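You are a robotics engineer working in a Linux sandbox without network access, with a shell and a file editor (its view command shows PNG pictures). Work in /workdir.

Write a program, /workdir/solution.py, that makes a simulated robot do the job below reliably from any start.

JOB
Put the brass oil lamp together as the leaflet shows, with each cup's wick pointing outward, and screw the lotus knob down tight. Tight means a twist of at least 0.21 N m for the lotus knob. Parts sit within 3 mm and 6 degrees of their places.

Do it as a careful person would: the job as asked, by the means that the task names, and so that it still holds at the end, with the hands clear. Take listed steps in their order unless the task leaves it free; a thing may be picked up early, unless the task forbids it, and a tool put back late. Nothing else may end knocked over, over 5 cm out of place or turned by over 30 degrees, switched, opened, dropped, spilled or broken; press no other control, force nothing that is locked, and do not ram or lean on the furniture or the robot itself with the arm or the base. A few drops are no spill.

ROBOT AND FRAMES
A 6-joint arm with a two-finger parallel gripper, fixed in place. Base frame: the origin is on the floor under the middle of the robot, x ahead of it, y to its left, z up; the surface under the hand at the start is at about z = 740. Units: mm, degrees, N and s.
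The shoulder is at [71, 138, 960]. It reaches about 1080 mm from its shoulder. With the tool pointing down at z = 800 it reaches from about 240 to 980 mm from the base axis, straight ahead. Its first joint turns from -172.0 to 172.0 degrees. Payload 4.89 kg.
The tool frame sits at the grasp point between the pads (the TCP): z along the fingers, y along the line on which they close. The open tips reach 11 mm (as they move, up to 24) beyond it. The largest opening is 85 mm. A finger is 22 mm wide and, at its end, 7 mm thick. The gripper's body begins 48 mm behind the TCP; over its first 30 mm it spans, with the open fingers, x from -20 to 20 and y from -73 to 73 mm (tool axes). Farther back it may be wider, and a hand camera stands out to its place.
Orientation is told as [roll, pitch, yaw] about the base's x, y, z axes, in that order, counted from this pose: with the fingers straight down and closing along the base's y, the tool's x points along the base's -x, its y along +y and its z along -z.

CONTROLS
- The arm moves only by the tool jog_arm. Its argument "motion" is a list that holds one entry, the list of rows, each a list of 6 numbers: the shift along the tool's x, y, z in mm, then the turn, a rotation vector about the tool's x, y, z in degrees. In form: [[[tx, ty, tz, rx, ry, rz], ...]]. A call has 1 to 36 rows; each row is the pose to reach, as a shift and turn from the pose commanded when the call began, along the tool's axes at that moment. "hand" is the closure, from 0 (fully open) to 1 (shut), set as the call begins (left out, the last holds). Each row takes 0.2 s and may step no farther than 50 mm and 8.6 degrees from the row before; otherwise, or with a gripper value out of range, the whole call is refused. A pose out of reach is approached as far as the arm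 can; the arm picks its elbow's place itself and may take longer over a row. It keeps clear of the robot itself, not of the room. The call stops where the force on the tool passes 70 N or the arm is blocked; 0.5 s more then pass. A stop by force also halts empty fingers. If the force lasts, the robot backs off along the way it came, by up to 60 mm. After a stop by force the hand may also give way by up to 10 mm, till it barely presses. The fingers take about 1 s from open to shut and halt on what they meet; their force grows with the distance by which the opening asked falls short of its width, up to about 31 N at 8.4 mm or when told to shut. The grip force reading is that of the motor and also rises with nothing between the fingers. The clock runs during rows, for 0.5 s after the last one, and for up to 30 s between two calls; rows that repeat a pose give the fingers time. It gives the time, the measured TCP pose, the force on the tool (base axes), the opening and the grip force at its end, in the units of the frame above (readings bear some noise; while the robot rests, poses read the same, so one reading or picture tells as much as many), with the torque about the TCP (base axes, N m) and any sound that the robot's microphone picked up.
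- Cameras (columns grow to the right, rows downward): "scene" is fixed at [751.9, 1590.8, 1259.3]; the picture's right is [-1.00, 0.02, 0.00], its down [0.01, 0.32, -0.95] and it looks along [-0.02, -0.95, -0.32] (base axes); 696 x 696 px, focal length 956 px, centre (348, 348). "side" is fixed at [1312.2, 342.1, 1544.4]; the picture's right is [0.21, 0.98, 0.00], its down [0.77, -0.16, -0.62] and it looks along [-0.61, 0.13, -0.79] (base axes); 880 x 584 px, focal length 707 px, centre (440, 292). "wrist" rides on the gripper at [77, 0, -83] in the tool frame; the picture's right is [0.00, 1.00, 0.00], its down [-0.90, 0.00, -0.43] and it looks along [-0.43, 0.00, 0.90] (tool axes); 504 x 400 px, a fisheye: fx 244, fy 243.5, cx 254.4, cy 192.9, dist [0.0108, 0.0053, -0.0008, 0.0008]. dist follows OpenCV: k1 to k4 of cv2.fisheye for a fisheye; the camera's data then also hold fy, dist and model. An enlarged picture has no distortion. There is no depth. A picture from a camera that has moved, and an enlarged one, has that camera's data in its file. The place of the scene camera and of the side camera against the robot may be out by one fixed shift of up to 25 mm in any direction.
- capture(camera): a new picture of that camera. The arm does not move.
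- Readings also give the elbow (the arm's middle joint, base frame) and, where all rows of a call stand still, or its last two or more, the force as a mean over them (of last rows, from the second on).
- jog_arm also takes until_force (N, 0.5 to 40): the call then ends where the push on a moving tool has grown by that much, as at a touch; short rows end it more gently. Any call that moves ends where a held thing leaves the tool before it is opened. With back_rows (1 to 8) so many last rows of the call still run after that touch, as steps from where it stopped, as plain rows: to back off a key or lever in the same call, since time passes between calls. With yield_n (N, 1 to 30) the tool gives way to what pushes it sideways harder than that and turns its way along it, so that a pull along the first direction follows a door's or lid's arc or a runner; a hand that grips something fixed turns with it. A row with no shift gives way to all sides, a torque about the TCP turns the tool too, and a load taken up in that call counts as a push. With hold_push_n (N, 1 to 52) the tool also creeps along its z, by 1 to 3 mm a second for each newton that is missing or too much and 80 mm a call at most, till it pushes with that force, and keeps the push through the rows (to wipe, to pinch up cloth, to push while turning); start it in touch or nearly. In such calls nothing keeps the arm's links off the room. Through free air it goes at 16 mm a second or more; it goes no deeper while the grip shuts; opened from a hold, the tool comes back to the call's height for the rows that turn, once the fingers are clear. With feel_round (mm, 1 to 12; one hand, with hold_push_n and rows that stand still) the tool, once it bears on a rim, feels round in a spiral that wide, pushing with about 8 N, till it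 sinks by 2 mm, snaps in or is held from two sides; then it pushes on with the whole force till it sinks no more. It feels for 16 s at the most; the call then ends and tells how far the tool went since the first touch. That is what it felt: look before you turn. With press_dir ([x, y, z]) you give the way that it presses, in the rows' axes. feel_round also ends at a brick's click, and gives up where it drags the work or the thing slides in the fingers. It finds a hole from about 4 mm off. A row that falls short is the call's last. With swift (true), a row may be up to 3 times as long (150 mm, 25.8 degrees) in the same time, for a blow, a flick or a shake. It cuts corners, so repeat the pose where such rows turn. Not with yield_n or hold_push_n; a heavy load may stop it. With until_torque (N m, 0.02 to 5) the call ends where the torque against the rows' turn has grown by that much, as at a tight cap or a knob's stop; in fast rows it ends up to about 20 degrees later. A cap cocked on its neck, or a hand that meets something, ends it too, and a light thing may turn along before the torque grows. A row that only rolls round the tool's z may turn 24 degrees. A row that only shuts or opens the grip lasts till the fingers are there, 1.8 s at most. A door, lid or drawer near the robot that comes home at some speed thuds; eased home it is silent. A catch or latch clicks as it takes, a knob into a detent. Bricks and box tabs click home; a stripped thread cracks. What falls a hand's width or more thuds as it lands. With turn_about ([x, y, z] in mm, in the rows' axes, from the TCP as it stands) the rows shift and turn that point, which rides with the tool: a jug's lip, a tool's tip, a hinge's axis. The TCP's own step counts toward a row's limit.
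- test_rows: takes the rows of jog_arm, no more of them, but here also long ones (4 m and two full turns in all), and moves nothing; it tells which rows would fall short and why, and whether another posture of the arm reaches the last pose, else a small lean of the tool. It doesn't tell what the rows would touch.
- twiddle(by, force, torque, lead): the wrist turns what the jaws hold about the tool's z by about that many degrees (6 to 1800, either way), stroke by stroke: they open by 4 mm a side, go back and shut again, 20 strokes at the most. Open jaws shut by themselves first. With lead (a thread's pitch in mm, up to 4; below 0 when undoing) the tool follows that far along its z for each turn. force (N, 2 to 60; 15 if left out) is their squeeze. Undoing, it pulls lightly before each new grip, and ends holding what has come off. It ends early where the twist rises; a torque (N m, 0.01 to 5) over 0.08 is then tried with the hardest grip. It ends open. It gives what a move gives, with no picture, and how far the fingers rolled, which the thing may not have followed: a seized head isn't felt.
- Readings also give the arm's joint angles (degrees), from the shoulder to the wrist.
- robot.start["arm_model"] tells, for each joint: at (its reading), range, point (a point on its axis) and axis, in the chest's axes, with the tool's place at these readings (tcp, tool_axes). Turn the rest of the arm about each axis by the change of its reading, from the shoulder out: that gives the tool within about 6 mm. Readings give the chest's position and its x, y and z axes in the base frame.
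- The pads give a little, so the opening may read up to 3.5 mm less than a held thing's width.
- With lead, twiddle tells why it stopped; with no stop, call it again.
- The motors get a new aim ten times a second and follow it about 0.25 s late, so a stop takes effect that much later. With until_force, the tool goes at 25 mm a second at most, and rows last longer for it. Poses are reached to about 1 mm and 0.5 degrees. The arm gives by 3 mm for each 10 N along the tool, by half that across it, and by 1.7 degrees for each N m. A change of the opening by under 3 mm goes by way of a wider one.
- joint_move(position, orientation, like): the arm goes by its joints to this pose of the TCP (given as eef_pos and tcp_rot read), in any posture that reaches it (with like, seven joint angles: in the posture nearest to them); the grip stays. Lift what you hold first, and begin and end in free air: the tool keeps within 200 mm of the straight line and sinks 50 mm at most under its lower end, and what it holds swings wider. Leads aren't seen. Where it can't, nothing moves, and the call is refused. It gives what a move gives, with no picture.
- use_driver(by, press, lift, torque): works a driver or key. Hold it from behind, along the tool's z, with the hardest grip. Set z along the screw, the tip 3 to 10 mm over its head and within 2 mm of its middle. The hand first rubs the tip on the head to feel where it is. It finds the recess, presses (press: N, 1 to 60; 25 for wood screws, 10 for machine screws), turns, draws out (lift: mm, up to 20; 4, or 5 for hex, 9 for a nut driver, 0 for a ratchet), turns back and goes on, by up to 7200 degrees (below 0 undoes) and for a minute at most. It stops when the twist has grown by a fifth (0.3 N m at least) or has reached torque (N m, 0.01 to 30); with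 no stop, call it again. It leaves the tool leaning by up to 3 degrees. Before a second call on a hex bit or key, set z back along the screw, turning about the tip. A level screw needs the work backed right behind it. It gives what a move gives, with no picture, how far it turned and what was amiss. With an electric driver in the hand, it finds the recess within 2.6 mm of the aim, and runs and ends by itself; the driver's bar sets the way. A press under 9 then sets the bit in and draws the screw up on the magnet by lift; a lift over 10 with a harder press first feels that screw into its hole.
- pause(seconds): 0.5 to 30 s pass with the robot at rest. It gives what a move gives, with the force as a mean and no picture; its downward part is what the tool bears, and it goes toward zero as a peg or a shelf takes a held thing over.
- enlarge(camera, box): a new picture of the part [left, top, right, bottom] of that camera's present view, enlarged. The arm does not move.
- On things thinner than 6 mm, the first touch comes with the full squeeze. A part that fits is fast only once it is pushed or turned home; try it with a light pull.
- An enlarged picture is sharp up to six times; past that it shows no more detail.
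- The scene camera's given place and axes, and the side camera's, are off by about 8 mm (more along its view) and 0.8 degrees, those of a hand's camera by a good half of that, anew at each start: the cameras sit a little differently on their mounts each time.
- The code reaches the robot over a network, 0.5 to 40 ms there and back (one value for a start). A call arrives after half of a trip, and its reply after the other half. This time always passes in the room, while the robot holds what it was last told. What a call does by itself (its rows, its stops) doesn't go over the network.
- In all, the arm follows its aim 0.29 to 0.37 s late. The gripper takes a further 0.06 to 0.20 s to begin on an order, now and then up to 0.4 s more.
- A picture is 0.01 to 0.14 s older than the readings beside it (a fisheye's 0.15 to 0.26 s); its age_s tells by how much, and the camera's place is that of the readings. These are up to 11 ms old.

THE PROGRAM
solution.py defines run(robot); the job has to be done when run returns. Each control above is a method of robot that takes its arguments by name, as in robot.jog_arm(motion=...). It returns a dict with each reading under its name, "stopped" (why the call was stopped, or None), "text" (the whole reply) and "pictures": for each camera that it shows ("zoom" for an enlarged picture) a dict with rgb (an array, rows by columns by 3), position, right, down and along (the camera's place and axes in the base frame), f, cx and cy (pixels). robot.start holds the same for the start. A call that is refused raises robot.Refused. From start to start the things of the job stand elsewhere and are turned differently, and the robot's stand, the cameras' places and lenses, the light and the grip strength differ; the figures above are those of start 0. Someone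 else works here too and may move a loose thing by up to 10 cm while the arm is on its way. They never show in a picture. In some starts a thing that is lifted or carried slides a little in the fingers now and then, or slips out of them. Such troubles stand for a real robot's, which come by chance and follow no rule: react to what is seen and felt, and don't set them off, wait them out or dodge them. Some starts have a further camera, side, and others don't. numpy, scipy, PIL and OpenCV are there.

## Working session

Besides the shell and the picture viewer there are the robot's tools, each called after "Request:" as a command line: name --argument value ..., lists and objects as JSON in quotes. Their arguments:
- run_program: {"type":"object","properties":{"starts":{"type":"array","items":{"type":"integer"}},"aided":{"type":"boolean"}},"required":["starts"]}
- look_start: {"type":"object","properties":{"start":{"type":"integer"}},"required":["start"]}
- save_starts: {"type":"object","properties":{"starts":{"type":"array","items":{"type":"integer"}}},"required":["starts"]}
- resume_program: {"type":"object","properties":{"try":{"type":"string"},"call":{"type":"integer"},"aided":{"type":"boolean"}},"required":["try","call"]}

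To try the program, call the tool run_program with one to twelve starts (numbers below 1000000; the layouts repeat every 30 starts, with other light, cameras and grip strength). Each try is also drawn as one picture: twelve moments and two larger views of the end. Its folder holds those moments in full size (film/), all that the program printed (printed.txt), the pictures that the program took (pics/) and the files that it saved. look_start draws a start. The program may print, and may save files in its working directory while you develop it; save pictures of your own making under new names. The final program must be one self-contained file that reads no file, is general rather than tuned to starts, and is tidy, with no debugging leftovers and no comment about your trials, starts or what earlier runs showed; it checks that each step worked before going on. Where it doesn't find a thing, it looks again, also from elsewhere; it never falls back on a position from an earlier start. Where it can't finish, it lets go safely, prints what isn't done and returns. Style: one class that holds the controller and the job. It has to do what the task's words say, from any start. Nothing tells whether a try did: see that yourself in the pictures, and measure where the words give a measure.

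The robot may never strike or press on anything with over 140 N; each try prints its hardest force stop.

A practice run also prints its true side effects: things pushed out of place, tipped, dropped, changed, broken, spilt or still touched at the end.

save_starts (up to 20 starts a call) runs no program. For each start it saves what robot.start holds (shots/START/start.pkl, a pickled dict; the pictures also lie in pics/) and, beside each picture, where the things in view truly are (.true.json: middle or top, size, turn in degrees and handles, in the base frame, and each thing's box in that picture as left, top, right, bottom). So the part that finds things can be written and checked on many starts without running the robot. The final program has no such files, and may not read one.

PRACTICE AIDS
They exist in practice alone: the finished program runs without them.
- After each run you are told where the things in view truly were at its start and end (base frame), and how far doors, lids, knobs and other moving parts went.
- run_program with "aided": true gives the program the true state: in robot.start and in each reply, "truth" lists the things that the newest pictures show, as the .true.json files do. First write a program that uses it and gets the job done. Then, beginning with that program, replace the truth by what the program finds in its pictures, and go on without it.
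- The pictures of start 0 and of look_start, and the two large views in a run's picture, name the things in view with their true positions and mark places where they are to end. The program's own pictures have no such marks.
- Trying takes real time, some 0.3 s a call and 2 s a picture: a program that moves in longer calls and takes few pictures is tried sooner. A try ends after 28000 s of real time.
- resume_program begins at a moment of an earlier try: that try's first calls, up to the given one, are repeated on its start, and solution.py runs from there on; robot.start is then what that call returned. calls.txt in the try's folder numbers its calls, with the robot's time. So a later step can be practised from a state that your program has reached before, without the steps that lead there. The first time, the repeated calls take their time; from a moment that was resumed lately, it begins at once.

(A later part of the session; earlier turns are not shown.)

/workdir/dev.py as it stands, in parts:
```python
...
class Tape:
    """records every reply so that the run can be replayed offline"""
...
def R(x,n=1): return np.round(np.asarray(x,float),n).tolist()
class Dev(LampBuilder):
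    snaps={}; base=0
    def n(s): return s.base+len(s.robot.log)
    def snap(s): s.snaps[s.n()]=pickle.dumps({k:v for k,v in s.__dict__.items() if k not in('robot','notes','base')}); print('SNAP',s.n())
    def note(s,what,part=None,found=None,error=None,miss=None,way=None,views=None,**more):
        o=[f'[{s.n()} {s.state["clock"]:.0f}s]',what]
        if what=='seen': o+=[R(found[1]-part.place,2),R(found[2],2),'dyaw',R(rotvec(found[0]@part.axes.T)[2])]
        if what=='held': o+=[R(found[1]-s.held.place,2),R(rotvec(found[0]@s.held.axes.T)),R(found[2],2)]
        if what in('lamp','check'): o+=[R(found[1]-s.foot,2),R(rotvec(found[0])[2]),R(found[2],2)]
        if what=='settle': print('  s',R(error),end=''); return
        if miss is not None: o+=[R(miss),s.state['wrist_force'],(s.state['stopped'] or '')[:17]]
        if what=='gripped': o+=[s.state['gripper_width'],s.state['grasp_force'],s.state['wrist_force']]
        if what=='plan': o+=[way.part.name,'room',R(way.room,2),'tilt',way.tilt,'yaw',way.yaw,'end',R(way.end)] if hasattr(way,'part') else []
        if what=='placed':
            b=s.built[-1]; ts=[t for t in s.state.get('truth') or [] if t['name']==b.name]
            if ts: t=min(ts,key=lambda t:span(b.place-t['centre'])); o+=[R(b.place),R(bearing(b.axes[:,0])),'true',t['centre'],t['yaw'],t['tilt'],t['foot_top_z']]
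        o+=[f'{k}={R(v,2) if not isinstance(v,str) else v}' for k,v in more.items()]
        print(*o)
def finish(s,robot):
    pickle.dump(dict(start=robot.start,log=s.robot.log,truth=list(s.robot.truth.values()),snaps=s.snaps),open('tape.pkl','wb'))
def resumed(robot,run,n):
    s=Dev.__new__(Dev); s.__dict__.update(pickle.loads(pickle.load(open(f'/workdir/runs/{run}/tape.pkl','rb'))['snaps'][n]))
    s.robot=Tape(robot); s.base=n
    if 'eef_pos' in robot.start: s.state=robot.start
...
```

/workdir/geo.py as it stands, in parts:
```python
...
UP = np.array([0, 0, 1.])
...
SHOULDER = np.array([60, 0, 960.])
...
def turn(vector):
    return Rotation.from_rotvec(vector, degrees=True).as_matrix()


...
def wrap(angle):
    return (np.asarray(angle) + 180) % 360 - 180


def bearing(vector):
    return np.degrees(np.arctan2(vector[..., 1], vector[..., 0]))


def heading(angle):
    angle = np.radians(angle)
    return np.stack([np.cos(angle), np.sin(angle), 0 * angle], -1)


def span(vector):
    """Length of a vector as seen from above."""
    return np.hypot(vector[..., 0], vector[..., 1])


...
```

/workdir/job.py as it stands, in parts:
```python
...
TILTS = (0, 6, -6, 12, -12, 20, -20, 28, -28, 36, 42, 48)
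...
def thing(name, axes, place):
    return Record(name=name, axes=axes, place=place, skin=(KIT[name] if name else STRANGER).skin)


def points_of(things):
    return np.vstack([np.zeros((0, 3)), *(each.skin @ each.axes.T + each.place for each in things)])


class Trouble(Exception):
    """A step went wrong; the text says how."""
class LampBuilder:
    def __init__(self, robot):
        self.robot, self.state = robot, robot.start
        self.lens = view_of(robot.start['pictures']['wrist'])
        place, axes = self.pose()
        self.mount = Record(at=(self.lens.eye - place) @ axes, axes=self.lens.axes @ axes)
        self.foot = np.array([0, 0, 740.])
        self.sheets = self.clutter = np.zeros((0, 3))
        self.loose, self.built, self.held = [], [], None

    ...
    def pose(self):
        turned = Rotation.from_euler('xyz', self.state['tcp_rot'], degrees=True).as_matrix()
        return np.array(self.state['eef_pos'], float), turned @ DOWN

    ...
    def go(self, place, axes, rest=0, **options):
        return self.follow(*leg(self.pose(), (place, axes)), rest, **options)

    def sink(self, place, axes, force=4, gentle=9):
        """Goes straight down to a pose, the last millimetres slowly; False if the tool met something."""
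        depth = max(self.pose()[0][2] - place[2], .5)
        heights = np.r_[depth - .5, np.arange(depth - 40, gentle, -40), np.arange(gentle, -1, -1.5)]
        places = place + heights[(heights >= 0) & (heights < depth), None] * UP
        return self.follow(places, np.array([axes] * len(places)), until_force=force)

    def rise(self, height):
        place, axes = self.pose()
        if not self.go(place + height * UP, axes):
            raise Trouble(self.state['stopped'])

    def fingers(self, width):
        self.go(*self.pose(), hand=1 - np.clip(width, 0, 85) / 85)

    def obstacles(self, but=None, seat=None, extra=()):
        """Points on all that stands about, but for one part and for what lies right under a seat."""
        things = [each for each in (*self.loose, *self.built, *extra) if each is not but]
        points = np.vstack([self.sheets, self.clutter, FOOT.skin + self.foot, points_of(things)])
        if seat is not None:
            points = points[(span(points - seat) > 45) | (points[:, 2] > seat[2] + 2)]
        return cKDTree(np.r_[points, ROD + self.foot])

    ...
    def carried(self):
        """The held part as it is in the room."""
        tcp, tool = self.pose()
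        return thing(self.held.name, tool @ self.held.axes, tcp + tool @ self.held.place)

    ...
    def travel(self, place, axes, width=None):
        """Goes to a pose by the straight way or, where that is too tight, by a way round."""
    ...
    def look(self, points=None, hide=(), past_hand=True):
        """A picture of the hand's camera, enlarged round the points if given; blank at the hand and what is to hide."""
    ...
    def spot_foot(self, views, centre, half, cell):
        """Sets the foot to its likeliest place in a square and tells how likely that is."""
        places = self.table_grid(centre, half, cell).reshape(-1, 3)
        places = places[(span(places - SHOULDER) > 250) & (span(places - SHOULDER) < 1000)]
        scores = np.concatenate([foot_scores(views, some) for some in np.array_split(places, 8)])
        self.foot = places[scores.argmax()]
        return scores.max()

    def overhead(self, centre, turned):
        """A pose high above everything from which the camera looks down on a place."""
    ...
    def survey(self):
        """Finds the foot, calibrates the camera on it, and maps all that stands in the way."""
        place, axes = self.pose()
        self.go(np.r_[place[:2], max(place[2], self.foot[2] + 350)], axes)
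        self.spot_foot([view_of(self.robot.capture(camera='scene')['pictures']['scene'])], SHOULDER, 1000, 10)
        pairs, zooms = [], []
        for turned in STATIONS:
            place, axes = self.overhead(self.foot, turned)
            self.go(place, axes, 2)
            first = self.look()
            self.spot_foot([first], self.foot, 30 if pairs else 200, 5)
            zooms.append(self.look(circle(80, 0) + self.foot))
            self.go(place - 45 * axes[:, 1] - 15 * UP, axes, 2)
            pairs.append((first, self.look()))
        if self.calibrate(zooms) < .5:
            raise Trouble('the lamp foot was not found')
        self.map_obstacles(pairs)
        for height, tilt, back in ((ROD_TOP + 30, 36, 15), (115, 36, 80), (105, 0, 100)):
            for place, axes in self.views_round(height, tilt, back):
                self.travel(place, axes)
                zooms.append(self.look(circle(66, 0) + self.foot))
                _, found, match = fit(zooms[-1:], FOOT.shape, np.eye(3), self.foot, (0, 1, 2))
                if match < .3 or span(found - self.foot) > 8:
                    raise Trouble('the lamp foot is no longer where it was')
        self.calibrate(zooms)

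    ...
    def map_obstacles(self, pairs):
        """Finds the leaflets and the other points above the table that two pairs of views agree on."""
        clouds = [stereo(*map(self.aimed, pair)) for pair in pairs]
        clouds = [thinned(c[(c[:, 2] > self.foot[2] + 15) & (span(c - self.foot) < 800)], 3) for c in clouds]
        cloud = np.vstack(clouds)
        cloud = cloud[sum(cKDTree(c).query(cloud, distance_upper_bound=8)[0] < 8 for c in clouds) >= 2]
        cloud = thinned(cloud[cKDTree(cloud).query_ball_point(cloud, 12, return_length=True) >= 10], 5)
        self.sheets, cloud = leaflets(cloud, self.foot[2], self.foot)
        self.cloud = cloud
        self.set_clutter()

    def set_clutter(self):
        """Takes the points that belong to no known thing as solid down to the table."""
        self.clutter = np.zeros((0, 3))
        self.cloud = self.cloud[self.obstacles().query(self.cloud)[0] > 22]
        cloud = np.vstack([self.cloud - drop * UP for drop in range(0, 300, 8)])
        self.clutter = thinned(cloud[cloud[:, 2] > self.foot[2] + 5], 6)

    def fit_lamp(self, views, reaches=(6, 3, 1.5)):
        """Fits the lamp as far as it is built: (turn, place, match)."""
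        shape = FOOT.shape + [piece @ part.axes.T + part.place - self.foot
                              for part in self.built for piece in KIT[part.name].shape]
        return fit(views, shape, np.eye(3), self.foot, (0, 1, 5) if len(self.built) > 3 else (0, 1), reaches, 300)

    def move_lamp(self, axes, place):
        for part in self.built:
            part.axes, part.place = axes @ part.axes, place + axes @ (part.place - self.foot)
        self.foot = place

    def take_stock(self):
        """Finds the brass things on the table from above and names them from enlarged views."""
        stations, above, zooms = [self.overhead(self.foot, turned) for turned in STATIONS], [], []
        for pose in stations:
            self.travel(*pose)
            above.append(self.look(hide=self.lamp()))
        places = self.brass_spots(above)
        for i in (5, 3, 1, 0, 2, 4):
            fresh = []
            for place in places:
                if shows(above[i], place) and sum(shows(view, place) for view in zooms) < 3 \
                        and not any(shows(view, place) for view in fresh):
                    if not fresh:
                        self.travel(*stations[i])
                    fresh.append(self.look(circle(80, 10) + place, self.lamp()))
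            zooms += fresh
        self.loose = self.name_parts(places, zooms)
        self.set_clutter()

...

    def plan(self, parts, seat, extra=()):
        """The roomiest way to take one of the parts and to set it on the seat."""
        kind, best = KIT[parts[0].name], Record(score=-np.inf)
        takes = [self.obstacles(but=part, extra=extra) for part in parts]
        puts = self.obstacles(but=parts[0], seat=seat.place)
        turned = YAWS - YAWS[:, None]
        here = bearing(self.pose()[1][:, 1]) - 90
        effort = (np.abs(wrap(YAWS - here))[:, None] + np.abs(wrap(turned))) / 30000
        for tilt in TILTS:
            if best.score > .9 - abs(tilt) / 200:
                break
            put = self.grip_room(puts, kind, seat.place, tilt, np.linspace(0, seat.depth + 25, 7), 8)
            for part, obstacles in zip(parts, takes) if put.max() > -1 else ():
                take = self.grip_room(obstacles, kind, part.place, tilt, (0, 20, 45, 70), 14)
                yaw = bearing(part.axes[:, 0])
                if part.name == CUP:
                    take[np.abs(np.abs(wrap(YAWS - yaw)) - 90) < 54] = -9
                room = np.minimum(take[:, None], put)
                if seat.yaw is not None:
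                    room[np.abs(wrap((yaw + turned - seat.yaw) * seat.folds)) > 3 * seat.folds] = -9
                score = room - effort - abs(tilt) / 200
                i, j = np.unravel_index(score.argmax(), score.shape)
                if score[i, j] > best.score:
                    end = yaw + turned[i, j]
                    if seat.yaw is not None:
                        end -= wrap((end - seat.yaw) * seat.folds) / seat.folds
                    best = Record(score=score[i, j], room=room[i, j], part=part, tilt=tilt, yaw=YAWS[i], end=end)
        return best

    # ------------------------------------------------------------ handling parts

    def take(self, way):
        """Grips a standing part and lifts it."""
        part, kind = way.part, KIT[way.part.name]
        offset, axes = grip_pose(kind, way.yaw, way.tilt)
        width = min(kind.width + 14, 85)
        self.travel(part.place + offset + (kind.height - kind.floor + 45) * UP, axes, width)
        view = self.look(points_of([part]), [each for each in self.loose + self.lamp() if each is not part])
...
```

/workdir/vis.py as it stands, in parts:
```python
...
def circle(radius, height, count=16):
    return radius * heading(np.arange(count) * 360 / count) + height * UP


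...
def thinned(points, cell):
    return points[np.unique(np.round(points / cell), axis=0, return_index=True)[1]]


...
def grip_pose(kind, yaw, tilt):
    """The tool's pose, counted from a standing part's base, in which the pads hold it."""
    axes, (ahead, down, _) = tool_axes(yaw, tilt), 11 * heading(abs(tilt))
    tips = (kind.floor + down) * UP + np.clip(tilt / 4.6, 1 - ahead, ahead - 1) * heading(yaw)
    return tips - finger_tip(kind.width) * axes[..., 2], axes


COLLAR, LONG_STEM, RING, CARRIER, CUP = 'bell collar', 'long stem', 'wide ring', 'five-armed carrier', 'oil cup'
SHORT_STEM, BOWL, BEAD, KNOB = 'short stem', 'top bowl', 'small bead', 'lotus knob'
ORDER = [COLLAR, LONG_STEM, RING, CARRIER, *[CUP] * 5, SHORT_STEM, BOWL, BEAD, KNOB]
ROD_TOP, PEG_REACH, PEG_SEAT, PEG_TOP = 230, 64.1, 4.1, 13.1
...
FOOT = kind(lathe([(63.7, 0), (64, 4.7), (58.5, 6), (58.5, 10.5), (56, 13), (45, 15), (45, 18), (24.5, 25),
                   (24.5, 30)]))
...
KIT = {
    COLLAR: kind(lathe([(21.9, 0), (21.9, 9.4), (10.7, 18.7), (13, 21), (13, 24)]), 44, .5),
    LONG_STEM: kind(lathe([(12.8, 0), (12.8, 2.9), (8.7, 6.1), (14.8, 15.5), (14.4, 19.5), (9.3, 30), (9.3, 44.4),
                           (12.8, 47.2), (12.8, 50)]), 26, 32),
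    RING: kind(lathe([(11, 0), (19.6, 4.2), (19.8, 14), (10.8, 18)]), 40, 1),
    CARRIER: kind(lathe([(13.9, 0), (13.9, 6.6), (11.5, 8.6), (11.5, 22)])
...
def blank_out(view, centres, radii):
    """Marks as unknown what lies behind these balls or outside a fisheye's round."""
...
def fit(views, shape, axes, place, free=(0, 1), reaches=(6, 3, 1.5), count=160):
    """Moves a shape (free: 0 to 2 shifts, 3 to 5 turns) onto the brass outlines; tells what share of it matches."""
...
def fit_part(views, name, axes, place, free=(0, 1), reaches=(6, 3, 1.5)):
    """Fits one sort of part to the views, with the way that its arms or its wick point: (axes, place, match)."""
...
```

```bash
cd /workdir
python3 - <<'E'
j=open('job.py').read()
a=j.index('    # ------------------------------------------------------------ handling parts')
j=j[:a]+'''    def free_spot(self, name):
        """A clear place on the table, within easy reach, between things that stand on it."""
        known = np.array([self.foot, *(each.place for each in self.loose), *self.emptied])
        places = (known + np.array([.25, .5, .75, 1])[:, None, None, None] * (known[:, None] - known)).reshape(-1, 3)
        places[:, 2] = self.foot[2]
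        clear = self.obstacles().query(places + 10 * UP)[0] - span(KIT[name].skin).max()
        score = np.minimum(clear, 60) - np.abs(span(places - SHOULDER) - 690) / 8 \\
            - np.maximum(190 - span(places - self.foot), 0) / 3
        return Record(place=places[score.argmax()], depth=0, yaw=None)

    # ------------------------------------------------------------ handling parts

    def take(self, way):
        """Grips a standing part and lifts it."""
        part, kind = way.part, KIT[way.part.name]
        offset, axes = grip_pose(kind, way.yaw, way.tilt)
        width = min(kind.width + 14, 85)
        self.travel(part.place + offset + (kind.height - kind.floor + 45) * UP, axes, width)
        view = self.look(points_of([part]), [each for each in self.loose + self.lamp() if each is not part])
        found = fit_part([view], part.name, part.axes, part.place)
        self.note('seen', part=part, found=found)
        if found[2] < .3:
            raise Trouble(f'the {part.name} is not where it was')
        part.place = found[1]
        if part.name == CARRIER or way.tilt < 15:
            part.axes = found[0]
        if not self.sink(part.place + offset, axes, gentle=3):
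            raise Trouble(f'the fingers met something on the way to the {part.name}')
        self.fingers(0)
        self.note('gripped')
        if abs(self.state['gripper_width'] - kind.width) > 5:
            raise Trouble(f'the fingers did not close on the {part.name}')
        tcp, tool = self.pose()
        self.held = thing(part.name, tool.T @ part.axes, (part.place - tcp) @ tool * [1, 0, 1])
        self.loose = [each for each in self.loose if each is not part]
        self.emptied.append(part.place)
        self.rise(50)
        self.held.seen = fit_part([self.see_held()], part.name, self.held.axes, self.held.place, (0, 2, 4))
        self.note('held', found=self.held.seen)

    def see_held(self):
        """A view of the held part, in the tool's frame."""
        view = self.look(points_of([self.carried()]), past_hand=self.held.name == CARRIER)
        view.eye, view.axes = self.mount.at, self.mount.axes
        return view

    def check_grip(self):
        view = self.see_held()
        axes, place, match = self.held.seen
        same = fit([view], KIT[self.held.name].shape, axes, place, (), (1.5,))[2]
        self.note('held', found=fit_part([view], self.held.name, axes, place, (0, 2, 4)), same=same)

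    def holding(self, place, yaw):
        """The tool's pose that holds the part upright at a place."""
        tool = turn(yaw * UP) @ self.held.axes.T
        return place - tool @ self.held.place, tool

    def enter(self, seat, yaw):
        """Brings the held part's hole onto the tip of the rod or peg, trying round about where it bears on the rim."""
        tip = seat.place + seat.depth * UP
        for aside in np.r_[np.zeros((2, 3)), circle(1.4, 0, 6), circle(2.8, 0, 10)]:
            for gap in (7, 5, 3.5, 2):
                self.sink(*self.holding(tip + aside + gap * UP, yaw), gentle=0)
                self.note('settle', error=self.carried().place - tip - aside)
                if span(self.carried().place - tip - aside) < .5:
                    break
            self.sink(*self.holding(tip + aside - 6 * UP, yaw), gentle=15)
            self.note('entered', miss=self.carried().place - tip)
            if self.carried().place[2] < tip[2] - 3 or self.held.name == KNOB:
                return
            self.rise(10)
        raise Trouble(f'the {self.held.name} does not slip on')

    def put(self, seat, yaw):
        """Lowers the held part onto the rod, a peg or the table, and lets go."""
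        name = self.held.name
        self.travel(*self.holding(seat.place + (seat.depth + 25) * UP, yaw))
        hanging = self.state['mean force'][2]
        self.check_grip()
        if seat.depth:
            self.note('lamp', found=self.fit_lamp([self.look(points_of(self.lamp()), self.loose)]))
            self.enter(seat, yaw)
        if name == KNOB:
            return
        if self.carried().place[2] > seat.place[2] + 6:
            self.sink(*self.holding(seat.place + 4 * UP, yaw), force=12, gentle=0)
            self.note('slid', miss=self.carried().place - seat.place)
        for _ in range(3):
            self.go(*self.holding(np.r_[seat.place[:2], max(self.carried().place[2] - 7,
                                                            min(seat.place[2], self.carried().place[2]) - 2)], yaw), 2)
            self.note('lowered', miss=self.carried().place - seat.place, push=self.state['mean force'][2] - hanging)
            if self.state['mean force'][2] > hanging + 2.5:
                break
        if abs(self.carried().place[2] - seat.place[2]) > 4.5:
            raise Trouble(f'the {name} did not go home')
        self.fingers(KIT[name].width + 10)
        self.held = None
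        (self.built if seat.depth else self.loose).append(thing(name, turn(yaw * UP), seat.place))
        self.rise(seat.depth + KIT[name].height + 25)
        self.note('placed')

    def next_seat(self, name):
        far = bearing(self.foot - SHOULDER)
        if name == CUP:
            carrier, cups = self.built[3], self.built[4:]
            yaws = bearing(carrier.axes[:, 0]) + np.arange(0, 360, 72)
            yaws = [yaw for yaw in yaws if all(abs(wrap(yaw - bearing(cup.axes[:, 0]))) > 36 for cup in cups)]
            yaw = min(yaws, key=lambda yaw: abs(wrap(yaw - far)))
            return Record(place=carrier.place + PEG_REACH * heading(yaw) + PEG_SEAT * UP, depth=PEG_TOP - PEG_SEAT,
                          yaw=yaw, folds=1)
        height = FOOT.height + sum(KIT[part.name].height for part in self.built if part.name != CUP)
        return Record(place=self.foot + height * UP, depth=ROD_TOP - height, yaw=far + 36 if name == CARRIER else None,
                      folds=5)

    def check_lamp(self):
        views = []
        for turned in (-60, 60):
            self.travel(*self.overhead(self.foot, turned))
            views.append(self.look(points_of(self.lamp()), self.loose))
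        found = self.fit_lamp(views)
        self.note('check', found=found, views=views)
        self.move_lamp(*found[:2])

    def note(self, *args, **more):
        pass

    def screw(self):
        for _ in range(4):
            self.state = self.robot.twiddle(by=1080, force=30, torque=.26, lead=1.25)
            print(self.state['text'][:300].replace('\\n', ' | '), self.state['stopped'], self.state['wrist_torque'],
                  self.state['text'][-400:].replace('\\n', ' | '))
            if self.state['stopped']:
                break
        self.built.append(self.carried())
        self.held = None
        self.rise(60)
        self.note('placed')

    def add(self, name):
        seat = self.next_seat(name)
        parts = [part for part in self.loose if part.name == name]
        if not parts:
            raise Trouble(f'the {name} was not found')
        way = self.plan(parts, seat, tilts=(0,) if name == KNOB else TILTS)
        self.note('plan', way=way)
        if way.room < .7:
            spot = self.free_spot(name)
            detour = self.plan(parts, spot)
            self.note('plan', way=detour)
            if detour.room > max(way.room + .2, .1):
                self.take(detour)
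                return self.put(spot, detour.end)
        if way.room < .1:
            raise Trouble(f'there is no room to take the {name}')
        self.take(way)
        self.put(seat, way.end)
        if name == KNOB:
            self.screw()
        if name in (CARRIER, CUP):
            self.check_lamp()

    def back_off(self):
        """Puts down what is still held and lifts the hand clear."""
        if self.held and self.state['gripper_width'] < KIT[self.held.name].width - 8:
            self.held = None
        if self.held:
            part = self.carried()
            near = span(part.place - self.foot) < 100
            self.rise(max(self.foot[2] + (ROD_TOP + 20 if near else 60) - part.place[2], 0))
            self.put(self.free_spot(part.name), bearing(part.axes[:, 0]))
        elif self.pose()[0][2] < self.foot[2] + 90:
            self.fingers(max(self.state['gripper_width'] + 10, 30))
            self.rise(70)

    def build(self):
        surveyed = stocked = False
        for _ in range(4):
            try:
                self.back_off()
                if not surveyed:
                    self.survey()
                    surveyed = True
                self.take_stock()
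                while len(self.built) < len(ORDER):
                    self.add(ORDER[len(self.built)])
                return
            except Trouble as trouble:
                self.note('TROUBLE', text=str(trouble))
'''
j=j.replace('def plan(self, parts, seat, extra=()):','def plan(self, parts, seat, extra=(), tilts=TILTS):').replace('for tilt in TILTS:','for tilt in tilts:').replace('Record(score=-np.inf)','Record(score=-np.inf, room=-9)')
j=j.replace('self.loose, self.built, self.held = [], [], None','self.loose, self.built, self.emptied, self.held = [], [], [], None')
j=j.replace('''            above.append(self.look(hide=self.lamp()))
''','''            above.append(self.look())
        found = self.fit_lamp(above)
        if found[2] < .5:
            self.move_lamp(np.eye(3), self.spot_foot(above, self.foot, 130, 5))
            found = self.fit_lamp(above, (12, 6, 3, 1.5))
        self.note('lamp', found=found)
        if found[2] < .4:
            raise Trouble('the lamp foot was not found')
        self.move_lamp(*found[:2])
        lamp = thinned(points_of(self.lamp()), 6)
        for view in above:
            blank_out(view, lamp, np.full(len(lamp), 2.5))
''')
j=j.replace('''        """Sets the foot to its likeliest place in a square and tells how likely that is."""''','''        """The foot's likeliest place in a square."""''').replace('''        self.foot = places[scores.argmax()]
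        return scores.max()''','''        return places[scores.argmax()]''').replace('        self.spot_foot([view_of','        self.foot = self.spot_foot([view_of').replace('            self.spot_foot([first]','            self.foot = self.spot_foot([first]')
j=j.replace('''        self.set_clutter()

    def brass_spots''','''        self.set_clutter()
        self.note('stock')

    def brass_spots''')
open('job.py','w').write(j)
d=open('dev.py').read()
d=d.replace('''        if what=='placed':
''','''        if what=='plan': s.snap()
        if what=='stock':
            s.snap(); T=list(s.robot.truth.values()); org=lambda t: np.array(t['centre'])-6*(t['name']==CARRIER)*heading(t['yaw']-90)-6.5*(t['name']==CUP)*heading(t['yaw'])
            for p in s.loose if T else ():
                t=min(T,key=lambda t:span(org(t)-p.place))
                if (p.name or t['name'] in KIT) and (p.name!=t['name'] or span(org(t)-p.place)>2.5 or p.name==CUP and abs(wrap(bearing(p.axes[:,0])-t['yaw']))>5): o+=['WRONG',p.name,R(p.place),R(bearing(p.axes[:,0])),t['name'],t['centre'],t['yaw'],t['tilt']]
            o+=[sum(bool(p.name) for p in s.loose)]
        if what=='held':
            c=s.carried(); ts=[t for t in s.state.get('truth') or [] if t['name']==c.name]
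            if ts: t=min(ts,key=lambda t:span(c.place-t['centre'])); o+=['tr',t['tilt'],R(t['foot_top_z'][0]-c.place[2],0)]
        if what=='placed' and s.built:
''').replace("; print('SNAP',s.n())","").replace("o+=[R(b.place),R(bearing(b.axes[:,0])),'true',t['centre'],t['yaw'],t['tilt'],t['foot_top_z']]","o+=[R(wrap(t['yaw']-bearing(b.axes[:,0])),0) if b.name==CUP else '',t['tilt'],t['foot_top_z'][0]]")
d=d.replace("        print(*o)","        s.lines.append(' '.join(map(str,o)))\n        if what=='TROUBLE' or 'WRONG' in o: print(*o)").replace("snaps={}; base=0","snaps={}; base=0; lines=[]").replace("print('  s',R(error),end=''); return","s.lines[-1]+=f' s{R(error)}'; return")
d=d.replace("def finish(s,robot):\n","def finish(s,robot):\n    open('log.txt','w').write('\\n'.join(s.lines)+'\\n'); print('built',len(s.built))\n")
open('dev.py','w').write(d)
E
cat > dev_run.py <<'E'
def run(robot):
    s=Dev(Tape(robot))
    try: s.build()
    except Exception: print(traceback.format_exc()[-700:])
    finally: finish(s,robot)
E
cat > mk.sh <<'E'
cat geo.py vis.py job.py dev.py dev_run.py > solution.py; python3 -c "import solution"
E
sh mk.sh
```

```text
(no output)
```

Request:
run_program --starts '[6,3,21]' --aided true

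```text
start 6: the program ran to its end; ended at 890 s after 463 calls; force stops 0; side effects: none; picture: runs/021_start6/film.png
truly, at the start (base frame, mm): lamp foot middle [619.0, -171.0, 855.0], turned -27.0 degrees; bell collar middle [851.0, -270.0, 752.0], turned -164.0 degrees; long stem middle [820.0, -393.0, 765.0], turned -148.0 degrees; wide ring middle [710.0, -305.0, 749.0], turned 155.0 degrees; five-armed carrier middle [551.0, -426.0, 751.0], turned 111.0 degrees; short stem middle [755.0, -190.0, 758.0], turned -74.0 degrees; top bowl middle [528.0, 25.0, 753.0], turned 90.0 degrees; small bead middle [601.0, 90.0, 747.0], turned 132.0 degrees; oil cup middle [687.0, -25.0, 754.0], turned -2.0 degrees; oil cup middle [756.0, -5.0, 754.0], turned -83.0 degrees; oil cup middle [843.0, -135.0, 754.0], turned 65.0 degrees; oil cup middle [761.0, 78.0, 754.0], turned -6.0 degrees; oil cup middle [756.0, -376.0, 754.0], turned -86.0 degrees; lotus knob middle [845.0, 67.0, 766.0], turned 154.0 degrees; wooden piston middle [630.0, 180.0, 776.0], turned -90.0 degrees; press barrel middle [715.0, 180.0, 768.0], turned -90.0 degrees
truly, at the end (base frame, mm): lamp foot middle [619.0, -171.0, 855.0], turned -27.0 degrees; bell collar middle [619.0, -171.0, 782.0], turned -164.0 degrees; long stem middle [620.0, -171.0, 819.0], turned -161.0 degrees; wide ring middle [620.0, -172.0, 853.0], turned 156.0 degrees; five-armed carrier middle [626.0, -169.0, 873.0], turned 107.0 degrees; short stem middle [620.0, -171.0, 902.0], turned -74.0 degrees; top bowl middle [620.0, -171.0, 933.0], turned 90.0 degrees; small bead middle [619.0, -171.0, 953.0], turned 131.0 degrees; oil cup middle [687.0, -150.0, 881.0], turned 15.0 degrees; oil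 cup middle [578.0, -227.0, 881.0], turned -127.0 degrees; oil cup middle [553.0, -148.0, 881.0], turned 159.0 degrees; oil cup middle [620.0, -101.0, 881.0], turned 87.0 degrees; oil cup middle [661.0, -228.0, 881.0], turned -53.0 degrees; lotus knob middle [619.0, -171.0, 986.0], turned 120.0 degrees; leaflet middle [335.0, -214.0, 873.0], turned 91.0 degrees
tock WRONG None [852.0, -145.3, 739.9] 0.0 oil cup [843.0, -135.0, 754.0] 65.0 0 4
[334 530s] TROUBLE text=the oil cup was not found
clock: 794.0 | eef_pos: [619.1, -171.4, 1004.1] | tcp_rot: [-0.1, -0.1, -84.0] | wrist_force: [0.7, -0.8, -0.6] | mean force: [-0.23, -0.11, -0.2] | wrist_torque: [-0.04, 0.0, -0.01] | gripper_width: 42.7 | grasp_force: 0.0 | joint angles: [-30.2, 13.4, 0.0, 95.5, 108.9, 90.1, 53.8] | elbow: [148.3, -48.4, 1375.8] | ch None [-0.04, 0.0, -0.01]  -171.4, 1004.1] | tcp_rot: [-0.1, -0.1, -84.0] | wrist_force: [0.7, -0.8, -0.6] | mean force: [-0.23, -0.11, -0.2] | wrist_torque: [-0.04, 0.0, -0.01] | gripper_width: 42.7 | grasp_force: 0.0 | joint angles: [-30.2, 13.4, 0.0, 95.5, 108.9, 90.1, 53.8] | elbow: [148.3, -48.4, 1375.8] | chest position: [0.0, 0.1, 960.3] | chest axes: [[1.0, 0.0, 0.0], [0.0, 1.0, 0.0], [0.0, 0.0, 1.0]] | fingers rolled: 1080.0 | strokes: 7
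clock: 863.3 | eef_pos: [619.3, -171.6, 1002.8] | tcp_rot: [-0.6, -0.1, 176.0] | wrist_force: [0.1, 0.2, 0.2] | mean force: [-0.15, 0.17, -0.13] | wrist_torque: [0.02, 0.0, -0.03] | gripper_width: 42.7 | grasp_force: 0.1 | joint angles: [-30.5, 13.6, 0.0, 95.4, 108.6, 89.5, 153.5] | elbow: [150.6, -45.2, 1374.6] | ches None [0.02, 0.0, -0.03] 3, -171.6, 1002.8] | tcp_rot: [-0.6, -0.1, 176.0] | wrist_force: [0.1, 0.2, 0.2] | mean force: [-0.15, 0.17, -0.13] | wrist_torque: [0.02, 0.0, -0.03] | gripper_width: 42.7 | grasp_force: 0.1 | joint angles: [-30.5, 13.6, 0.0, 95.4, 108.6, 89.5, 153.5] | elbow: [150.6, -45.2, 1374.6] | chest position: [0.0, 0.1, 960.3] | chest axes: [[1.0, 0.0, 0.0], [0.0, 1.0, 0.0], [0.0, 0.0, 1.0]] | fingers rolled: 1000.0 | strokes: 7
clock: 888.9 | eef_pos: [619.7, -171.3, 1003.1] | tcp_rot: [-0.3, 0.3, -64.2] | wrist_force: [-0.1, -0.6, 0.4] | mean force: [0.17, 0.01, -0.08] | wrist_torque: [0.03, -0.03, -0.01] | gripper_width: 43.7 | grasp_force: 0.2 | joint angles: [-30.2, 13.7, 0.0, 95.2, 108.5, 90.1, 34.0] | elbow: [151.6, -45.5, 1372.5] | che the twist at the wrist rose to the torque asked for [0.03, -0.03, -0.01] -0.1, -0.6, 0.4] | mean force: [0.17, 0.01, -0.08] | wrist_torque: [0.03, -0.03, -0.01] | gripper_width: 43.7 | grasp_force: 0.2 | joint angles: [-30.2, 13.7, 0.0, 95.2, 108.5, 90.1, 34.0] | elbow: [151.6, -45.5, 1372.5] | chest position: [0.0, 0.1, 960.3] | chest axes: [[1.0, 0.0, 0.0], [0.0, 1.0, 0.0], [0.0, 0.0, 1.0]] | fingers rolled: 103.0 | strokes: 3 | stopped: the twist at the wrist rose to the torque asked for
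built 13

start 3: the program ran to its end; ended at 581 s after 392 calls; force stops 0; side effects: none; picture: runs/021_start3/film.png
truly, at the start (base frame, mm): lamp foot middle [193.0, 773.0, 855.0], turned -42.0 degrees; bell collar middle [405.0, 814.0, 752.0], turned -52.0 degrees; long stem middle [371.0, 726.0, 765.0], turned 66.0 degrees; wide ring middle [437.0, 727.0, 749.0], turned -4.0 degrees; five-armed carrier middle [368.0, 576.0, 751.0], turned 175.0 degrees; short stem middle [249.0, 643.0, 758.0], turned 118.0 degrees; top bowl middle [179.0, 549.0, 753.0], turned 179.0 degrees; small bead middle [25.0, 619.0, 747.0], turned 129.0 degrees; oil cup middle [49.0, 841.0, 754.0], turned -123.0 degrees; oil cup middle [-1.0, 751.0, 754.0], turned 52.0 degrees; oil cup middle [-39.0, 553.0, 754.0], turned -12.0 degrees; oil cup middle [-84.0, 779.0, 754.0], turned -90.0 degrees; oil cup middle [40.0, 527.0, 754.0], turned -84.0 degrees; lotus knob middle [-56.0, 660.0, 766.0], turned -124.0 degrees; leaflet middle [161.0, 362.0, 873.0], turned 178.0 degrees; star die middle [-170.0, 545.0, 748.0], turned 0.0 degrees
truly, at the end (base frame, mm): lamp foot middle [193.0, 773.0, 855.0], turned -42.0 degrees; bell collar middle [193.0, 774.0, 782.0], turned -50.0 degrees; long stem middle [194.0, 773.0, 819.0], turned 67.0 degrees; wide ring middle [193.0, 773.0, 853.0], turned 10.0 degrees; five-armed carrier middle [191.0, 779.0, 873.0], turned -158.0 degrees; short stem middle [249.0, 643.0, 758.0], turned 118.0 degrees; top bowl middle [179.0, 549.0, 753.0], turned 179.0 degrees; small bead middle [25.0, 619.0, 747.0], turned 129.0 degrees; oil cup middle [252.0, 735.0, 881.0], turned -39.0 degrees; oil cup middle [167.0, 838.0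, 881.0], turned 109.0 degrees; oil cup middle [247.0, 818.0, 881.0], turned 41.0 degrees; oil cup middle [-84.0, 779.0, 754.0], turned -90.0 degrees; oil cup middle [123.0, 767.0, 881.0], turned -175.0 degrees; lotus knob middle [-56.0, 660.0, 766.0], turned -124.0 degrees
[96 118s] stock WRONG None [-96.0, 789.7, 739.9] 0.0 oil cup [-84.0, 779.0, 754.0] -90.0 0 WRONG None [45.0, 855.7, 739.9] 0.0 oil cup [49.0, 841.0, 754.0] -123.0 0 11
[268 418s] TROUBLE text=the oil cup was not found
[302 458s] stock WRONG None [-95.8, 790.3, 739.9] 0.0 oil cup [-84.0, 779.0, 754.0] -90.0 0 WRONG None [45.2, 856.3, 739.9] 0.0 oil cup [49.0, 841.0, 754.0] -123.0 0 4
[302 458s] TROUBLE text=the oil cup was not found
[337 500s] stock WRONG None [-99.0, 790.1, 739.9] 0.0 oil cup [-84.0, 779.0, 754.0] -90.0 0 5
[360 542s] TROUBLE text=the oil cup was not found
[392 580s] stock WRONG None [-96.2, 789.7, 739.9] 0.0 oil cup [-84.0, 779.0, 754.0] -90.0 0 4
[392 580s] TROUBLE text=the oil cup was not found
built 8

start 21: the program ran to its end; ended at 540 s after 380 calls; force stops 0; side effects: none; picture: runs/021_start21/film.png
truly, at the start (base frame, mm): lamp foot middle [539.0, -502.0, 855.0], turned 136.0 degrees; bell collar middle [471.0, -338.0, 752.0], turned -1.0 degrees; long stem middle [555.0, -236.0, 765.0], turned 128.0 degrees; wide ring middle [594.0, -181.0, 749.0], turned 98.0 degrees; five-armed carrier middle [689.0, -346.0, 751.0], turned -3.0 degrees; short stem middle [398.0, -401.0, 758.0], turned 0.0 degrees; top bowl middle [681.0, -564.0, 753.0], turned 48.0 degrees; small bead middle [537.0, -732.0, 747.0], turned -122.0 degrees; oil cup middle [400.0, -713.0, 754.0], turned 130.0 degrees; oil cup middle [216.0, -530.0, 754.0], turned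 -66.0 degrees; oil cup middle [637.0, -633.0, 754.0], turned 152.0 degrees; oil cup middle [324.0, -656.0, 754.0], turned -172.0 degrees; oil cup middle [454.0, -653.0, 754.0], turned -43.0 degrees; lotus knob middle [302.0, -456.0, 766.0], turned -81.0 degrees; brass die middle [180.0, -661.0, 748.0], turned 45.0 degrees; press barrel middle [251.0, -718.0, 768.0], turned 45.0 degrees
truly, at the end (base frame, mm): lamp foot middle [539.0, -502.0, 855.0], turned 136.0 degrees; bell collar middle [540.0, -502.0, 782.0], turned 12.0 degrees; long stem middle [539.0, -502.0, 819.0], turned 128.0 degrees; wide ring middle [539.0, -501.0, 853.0], turned 103.0 degrees; five-armed carrier middle [540.0, -508.0, 873.0], turned 8.0 degrees; short stem middle [398.0, -401.0, 758.0], turned 0.0 degrees; top bowl middle [681.0, -564.0, 753.0], turned 48.0 degrees; small bead middle [537.0, -732.0, 747.0], turned -122.0 degrees; oil cup middle [476.0, -532.0, 881.0], turned -155.0 degrees; oil cup middle [608.0, -514.0, 881.0], turned -11.0 degrees; oil cup middle [572.0, -439.0, 881.0], turned 62.0 degrees; oil cup middle [548.0, -571.0, 881.0], turned -81.0 degrees; oil cup middle [454.0, -653.0, 754.0], turned -43.0 degrees; lotus knob middle [302.0, -456.0, 766.0], turned -81.0 degrees; leaflet middle [785.0, -697.0, 873.0], turned -136.0 degrees
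[97 116s] stock WRONG None [438.8, -655.9, 740.0] 0.0 oil cup [454.0, -653.0, 754.0] -43.0 0 12
[269 418s] TROUBLE text=the oil cup was not found
[308 457s] stock WRONG None [438.9, -655.9, 740.0] 0.0 oil cup [454.0, -653.0, 754.0] -43.0 0 4
[308 457s] TROUBLE text=the oil cup was not found
[345 499s] stock WRONG None [438.5, -655.9, 740.0] 0.0 oil cup [454.0, -653.0, 754.0] -43.0 0 4
[345 499s] TROUBLE text=the oil cup was not found
[380 540s] stock WRONG None [438.8, -655.8, 740.0] 0.0 oil cup [454.0, -653.0, 754.0] -43.0 0 4
[380 540s] TROUBLE text=the oil cup was not found
built 8
```

```bash
cd /workdir; cut -c1-190 runs/021_start6/log.txt | sed -n '22,200p' | grep -v 'gripped\|plan'
```

```text
[167 250s] held [0.23, 0.0, 1.64] [0.0, 4.0, 0.0] 0.63 tr 0 -0.0 same=0.63
[168 250s] lamp [-0.73, -0.12, 0.0] 0.0 0.95 s[0.2, -1.2, 7.7] s[0.4, 0.2, 4.8]
[171 256s] entered [0.9, -0.0, -5.6] [-0.4, 0.1, -1.5] 
[172 263s] slid [0.4, -0.1, 4.4] [0.4, -2.6, -0.8] 
[173 264s] lowered [0.4, -0.6, 0.4] [-0.8, 0.9, 4.6]  push=6.08
[175 269s] placed  0 794.0
[177 275s] seen [-0.09, -0.16, 0.0] 0.99 dyaw 0.0
[181 281s] held [-1.48, 0.0, 0.95] [-0.0, -3.7, 0.0] 0.72 tr 0 0.0
[185 287s] held [-3.42, 0.0, 1.55] [-0.0, -9.0, -0.0] 0.49 tr 0 -0.0 same=0.5
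[186 287s] lamp [0.38, -0.03, 0.0] 0.0 0.99 s[-0.0, 0.2, 8.0]
[188 291s] entered [0.7, 0.5, -6.4] [-0.4, -0.1, -1.2] 
[189 297s] slid [-0.6, -0.2, 3.8] [-0.3, -0.3, -1.0] 
[190 298s] lowered [0.1, -0.9, 0.1] [-0.6, 1.0, 3.9]  push=4.62
[192 301s] placed  0 844.0
[194 306s] seen [-0.12, -0.24, 0.0] 0.83 dyaw -0.0
[198 312s] held [0.81, 0.0, -0.37] [-6.1, -0.2, -16.9] 0.0 tr 0 -1.0
[202 319s] held [3.6, 0.0, -2.39] [2.3, -9.6, 8.7] 0.09 tr 0 -1.0 same=0.0
[203 319s] lamp [-0.33, -0.43, 0.0] 0.0 0.97 s[0.4, 0.9, 5.5] s[-0.6, 0.3, 4.9] s[1.0, -1.4, 4.1] s[0.3, 0.3, 0.7]
[208 326s] entered [0.3, 0.7, -5.3] [0.2, 0.1, -2.1] 
[209 331s] slid [-0.7, -0.8, 3.8] [2.3, 2.2, -0.9] 
[210 332s] lowered [-0.0, -0.3, 0.1] [-2.1, -0.8, 7.1]  push=8.79
[212 336s] placed  0 862.0
[216 343s] check [0.21, 0.12, 0.0] -3.2 0.81
[218 347s] seen [0.51, -0.44, 0.0] 0.69 dyaw -0.5
[222 354s] held [0.53, 0.0, 0.3] [-0.0, 2.2, -0.5] 0.63 tr 0 -0.0
[226 359s] held [0.49, 0.0, 0.19] [-0.0, 1.9, -0.5] 0.63 tr 0 0.0 same=0.63
[227 359s] lamp [-0.18, -0.25, 0.0] -0.1 0.75 s[-0.4, 0.7, 6.7] s[0.2, -0.3, 4.8]
[230 364s] entered [0.1, -1.1, -5.9] [-0.4, 0.6, -0.2] 
[231 365s] lowered [0.5, -0.6, -1.5] [-0.4, 0.2, 2.2]  push=2.31
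[232 366s] lowered [-0.1, 0.3, -2.2] [-0.6, 0.6, 5.8]  push=4.87
[234 369s] placed -3.0 0 867.0
[238 379s] check [-0.38, -0.21, 0.0] 0.4 0.73
[240 384s] seen [-0.04, 0.23, 0.0] 0.74 dyaw 0.5
[244 390s] held [0.19, 0.0, 0.39] [0.0, 1.2, 0.0] 0.76 tr 0 0.0
[248 395s] held [-0.61, 0.0, 0.98] [-0.0, 0.3, -0.5] 0.43 tr 1 -1.0 same=0.42
[249 395s] lamp [-0.71, 0.43, 0.0] 0.4 0.72 s[-0.9, -0.7, 7.0] s[0.1, 0.4, 5.7]
[252 400s] entered [-0.9, -0.3, -5.9] [-0.6, 1.2, -0.6] 
[253 401s] lowered [-0.3, 0.4, -1.7] [-0.7, 1.0, 0.2]  push=1.92
[254 403s] lowered [0.0, 0.3, -1.9] [-2.1, 0.3, 4.1]  push=5.06
[256 406s] placed 1.0 4 862.0
[262 419s] check [0.19, 0.05, 0.0] 0.5 0.53
[264 423s] seen [0.64, -0.51, 0.0] 0.69 dyaw -1.5
[268 430s] held [0.04, 0.0, 0.17] [-0.0, 2.1, -1.0] 0.66 tr 0 0.0
[270 434s] held [-0.1, 0.0, 0.3] [-0.0, 1.9, -0.5] 0.64 tr 0 0.0 same=0.61
[271 434s] lamp [0.47, -0.04, 0.0] -0.5 0.38 s[-0.3, 0.3, 7.4]
[273 438s] entered [-0.1, -0.4, -7.0] [-0.4, 1.2, 0.7] 
[274 440s] lowered [-0.3, -0.1, -0.6] [-0.4, 0.2, 2.3]  push=2.13
[275 441s] lowered [-0.4, -0.5, -1.8] [-1.0, -0.1, 5.0]  push=5.55
[277 444s] placed -2.0 4 865.0
[282 457s] check [-0.09, -0.15, 0.0] 0.2 0.45
[284 461s] seen [0.53, -0.32, 0.0] 0.72 dyaw -1.5
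[288 467s] held [0.28, 0.0, 0.02] [-0.0, 1.3, -0.5] 0.74 tr 0 0.0
[292 475s] held [-1.55, 0.0, 1.32] [0.0, -1.1, -2.5] 0.4 tr 0 -0.0 same=0.4
[293 475s] lamp [0.68, 0.71, 0.0] -1.3 0.54 s[-0.9, -0.5, 8.0] s[0.2, 0.1, 4.5]
[296 480s] entered [0.3, 0.2, -5.8] [0.4, 0.3, 0.1] 
[297 482s] lowered [0.5, 0.3, -0.2] [-0.6, 1.1, 3.8]  push=4.82
[299 484s] placed -1.0 0 867.0
[305 496s] check [-0.14, -0.32, 0.0] 0.3 0.65
[305 496s] TROUBLE text=the oil cup was not found
[317 515s] lamp [-0.07, 0.41, 0.0] -0.1 0.64
[334 530s] stock WRONG None [852.0, -145.3, 739.9] 0.0 oil cup [843.0, -135.0, 754.0] 65.0 0 4
[334 530s] TROUBLE text=the oil cup was not found
[346 548s] lamp [-0.03, 0.24, 0.0] 0.0 0.64
[363 563s] stock 5
[365 569s] seen [-0.09, -0.26, 0.0] 0.7 dyaw 2.5
[369 575s] held [0.49, 0.0, 0.06] [-0.0, 2.1, -0.5] 0.68 tr 0 0.0
[373 589s] held [0.12, 0.0, 0.36] [-0.0, 1.7, -0.0] 0.63 tr 0 0.0 same=0.6
[374 589s] lamp [-0.19, -0.91, 0.0] -0.1 0.58 s[0.1, 0.2, 6.8]
[376 594s] entered [-0.8, 0.3, -5.3] [2.7, -1.2, 0.8] 
[377 595s] lowered [-0.5, -1.0, -1.6] [2.1, -0.1, 3.6]  push=5.14
[379 598s] placed -2.0 0 867.0
[383 607s] check [0.67, -0.14, 0.0] 0.6 0.59
[387 615s] seen [-0.27, -0.06, 0.0] 0.91 dyaw 0.0
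[391 621s] held [0.08, 0.0, -0.14] [0.0, 0.2, -0.0] 0.69 tr 0 -0.0
[395 626s] held [0.35, 0.0, -0.5] [-0.0, -0.0, -0.0] 0.58 tr 0 0.0 same=0.58
[396 626s] lamp [-0.31, 0.25, 0.0] -0.0 0.59 s[1.1, -1.1, 6.9] s[-0.3, 0.5, 5.7] s[-0.4, -0.3, 2.9] s[0.5, 0.2, 1.8]
[401 634s] entered [-0.2, 0.2, -7.0] [0.0, 0.2, 0.1] 
[402 637s] slid [-0.0, -0.8, 6.2] [-0.6, 0.0, -0.7] 
[403 639s] lowered [0.0, 0.5, 0.0] [-1.5, -0.9, 2.0]  push=3.28
[405 642s] placed  0 884.0
[407 646s] seen [0.3, -0.08, 0.0] 0.97 dyaw 0.0
[411 652s] held [-0.31, 0.0, 0.09] [-0.0, 0.0, 0.0] 0.72 tr 0 0.0
[415 658s] held [-0.27, 0.0, 0.09] [-0.0, 0.1, 0.0] 0.57 tr 0 0.0 same=0.56
[416 658s] lamp [-0.11, -0.19, 0.0] -0.1 0.57 s[0.3, 0.5, 7.2] s[-1.3, 0.4, 4.6] s[0.3, 0.6, 3.9] s[0.1, -0.5, 2.4]
[421 665s] entered [-0.1, 0.2, -6.9] [-0.4, -0.8, -2.5] 
[422 668s] slid [-0.5, 0.1, 4.2] [0.5, -0.2, -1.4] 
[423 669s] lowered [-0.5, 0.0, -0.1] [-0.5, 0.9, 2.1]  push=3.79
[425 673s] placed  0 920.0
[427 677s] seen [0.34, -0.08, 0.0] 0.8 dyaw 0.0
[431 683s] held [-1.21, 0.0, 1.63] [-0.0, -0.3, 0.0] 0.71 tr 0 0.0
[435 689s] held [-0.48, 0.0, 0.39] [0.0, -14.7, -0.0] 0.35 tr 0 -0.0 same=0.36
[436 689s] lamp [-0.05, 0.07, 0.0] -0.0 0.59 s[-1.3, 0.5, 7.5] s[0.3, -0.8, 4.5] s[-0.1, 0.1, 4.3]
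[440 695s] entered [-0.3, -1.3, -6.5] [0.3, -1.1, -0.5] 
[441 697s] slid [0.2, 0.4, 4.0] [-1.8, -1.8, -0.2] 
[442 698s] lowered [0.1, 0.6, 0.1] [-2.2, -0.5, 4.7]  push=4.48
[444 701s] placed  0 946.0
[446 705s] seen [-0.11, -0.6, 0.0] 0.36 dyaw 0.0
[450 712s] held [-1.4, 0.0, 2.37] [0.0, 4.3, -0.0] 0.49 tr 0 -0.0
[454 719s] held [-1.51, 0.0, 0.05] [-0.0, -0.7, -0.0] 0.51 tr 0 1.0 same=0.43
[455 719s] lamp [-0.24, 0.25, 0.0] -0.1 0.58 s[-0.4, -0.5, 8.3] s[0.6, -0.9, 4.0] s[-0.2, -0.1, 3.0]
[459 724s] entered [-0.3, -0.2, -2.3] [-3.4, -1.5, -3.3] stopped in row 6:
[463 890s] placed  0 960.0
```

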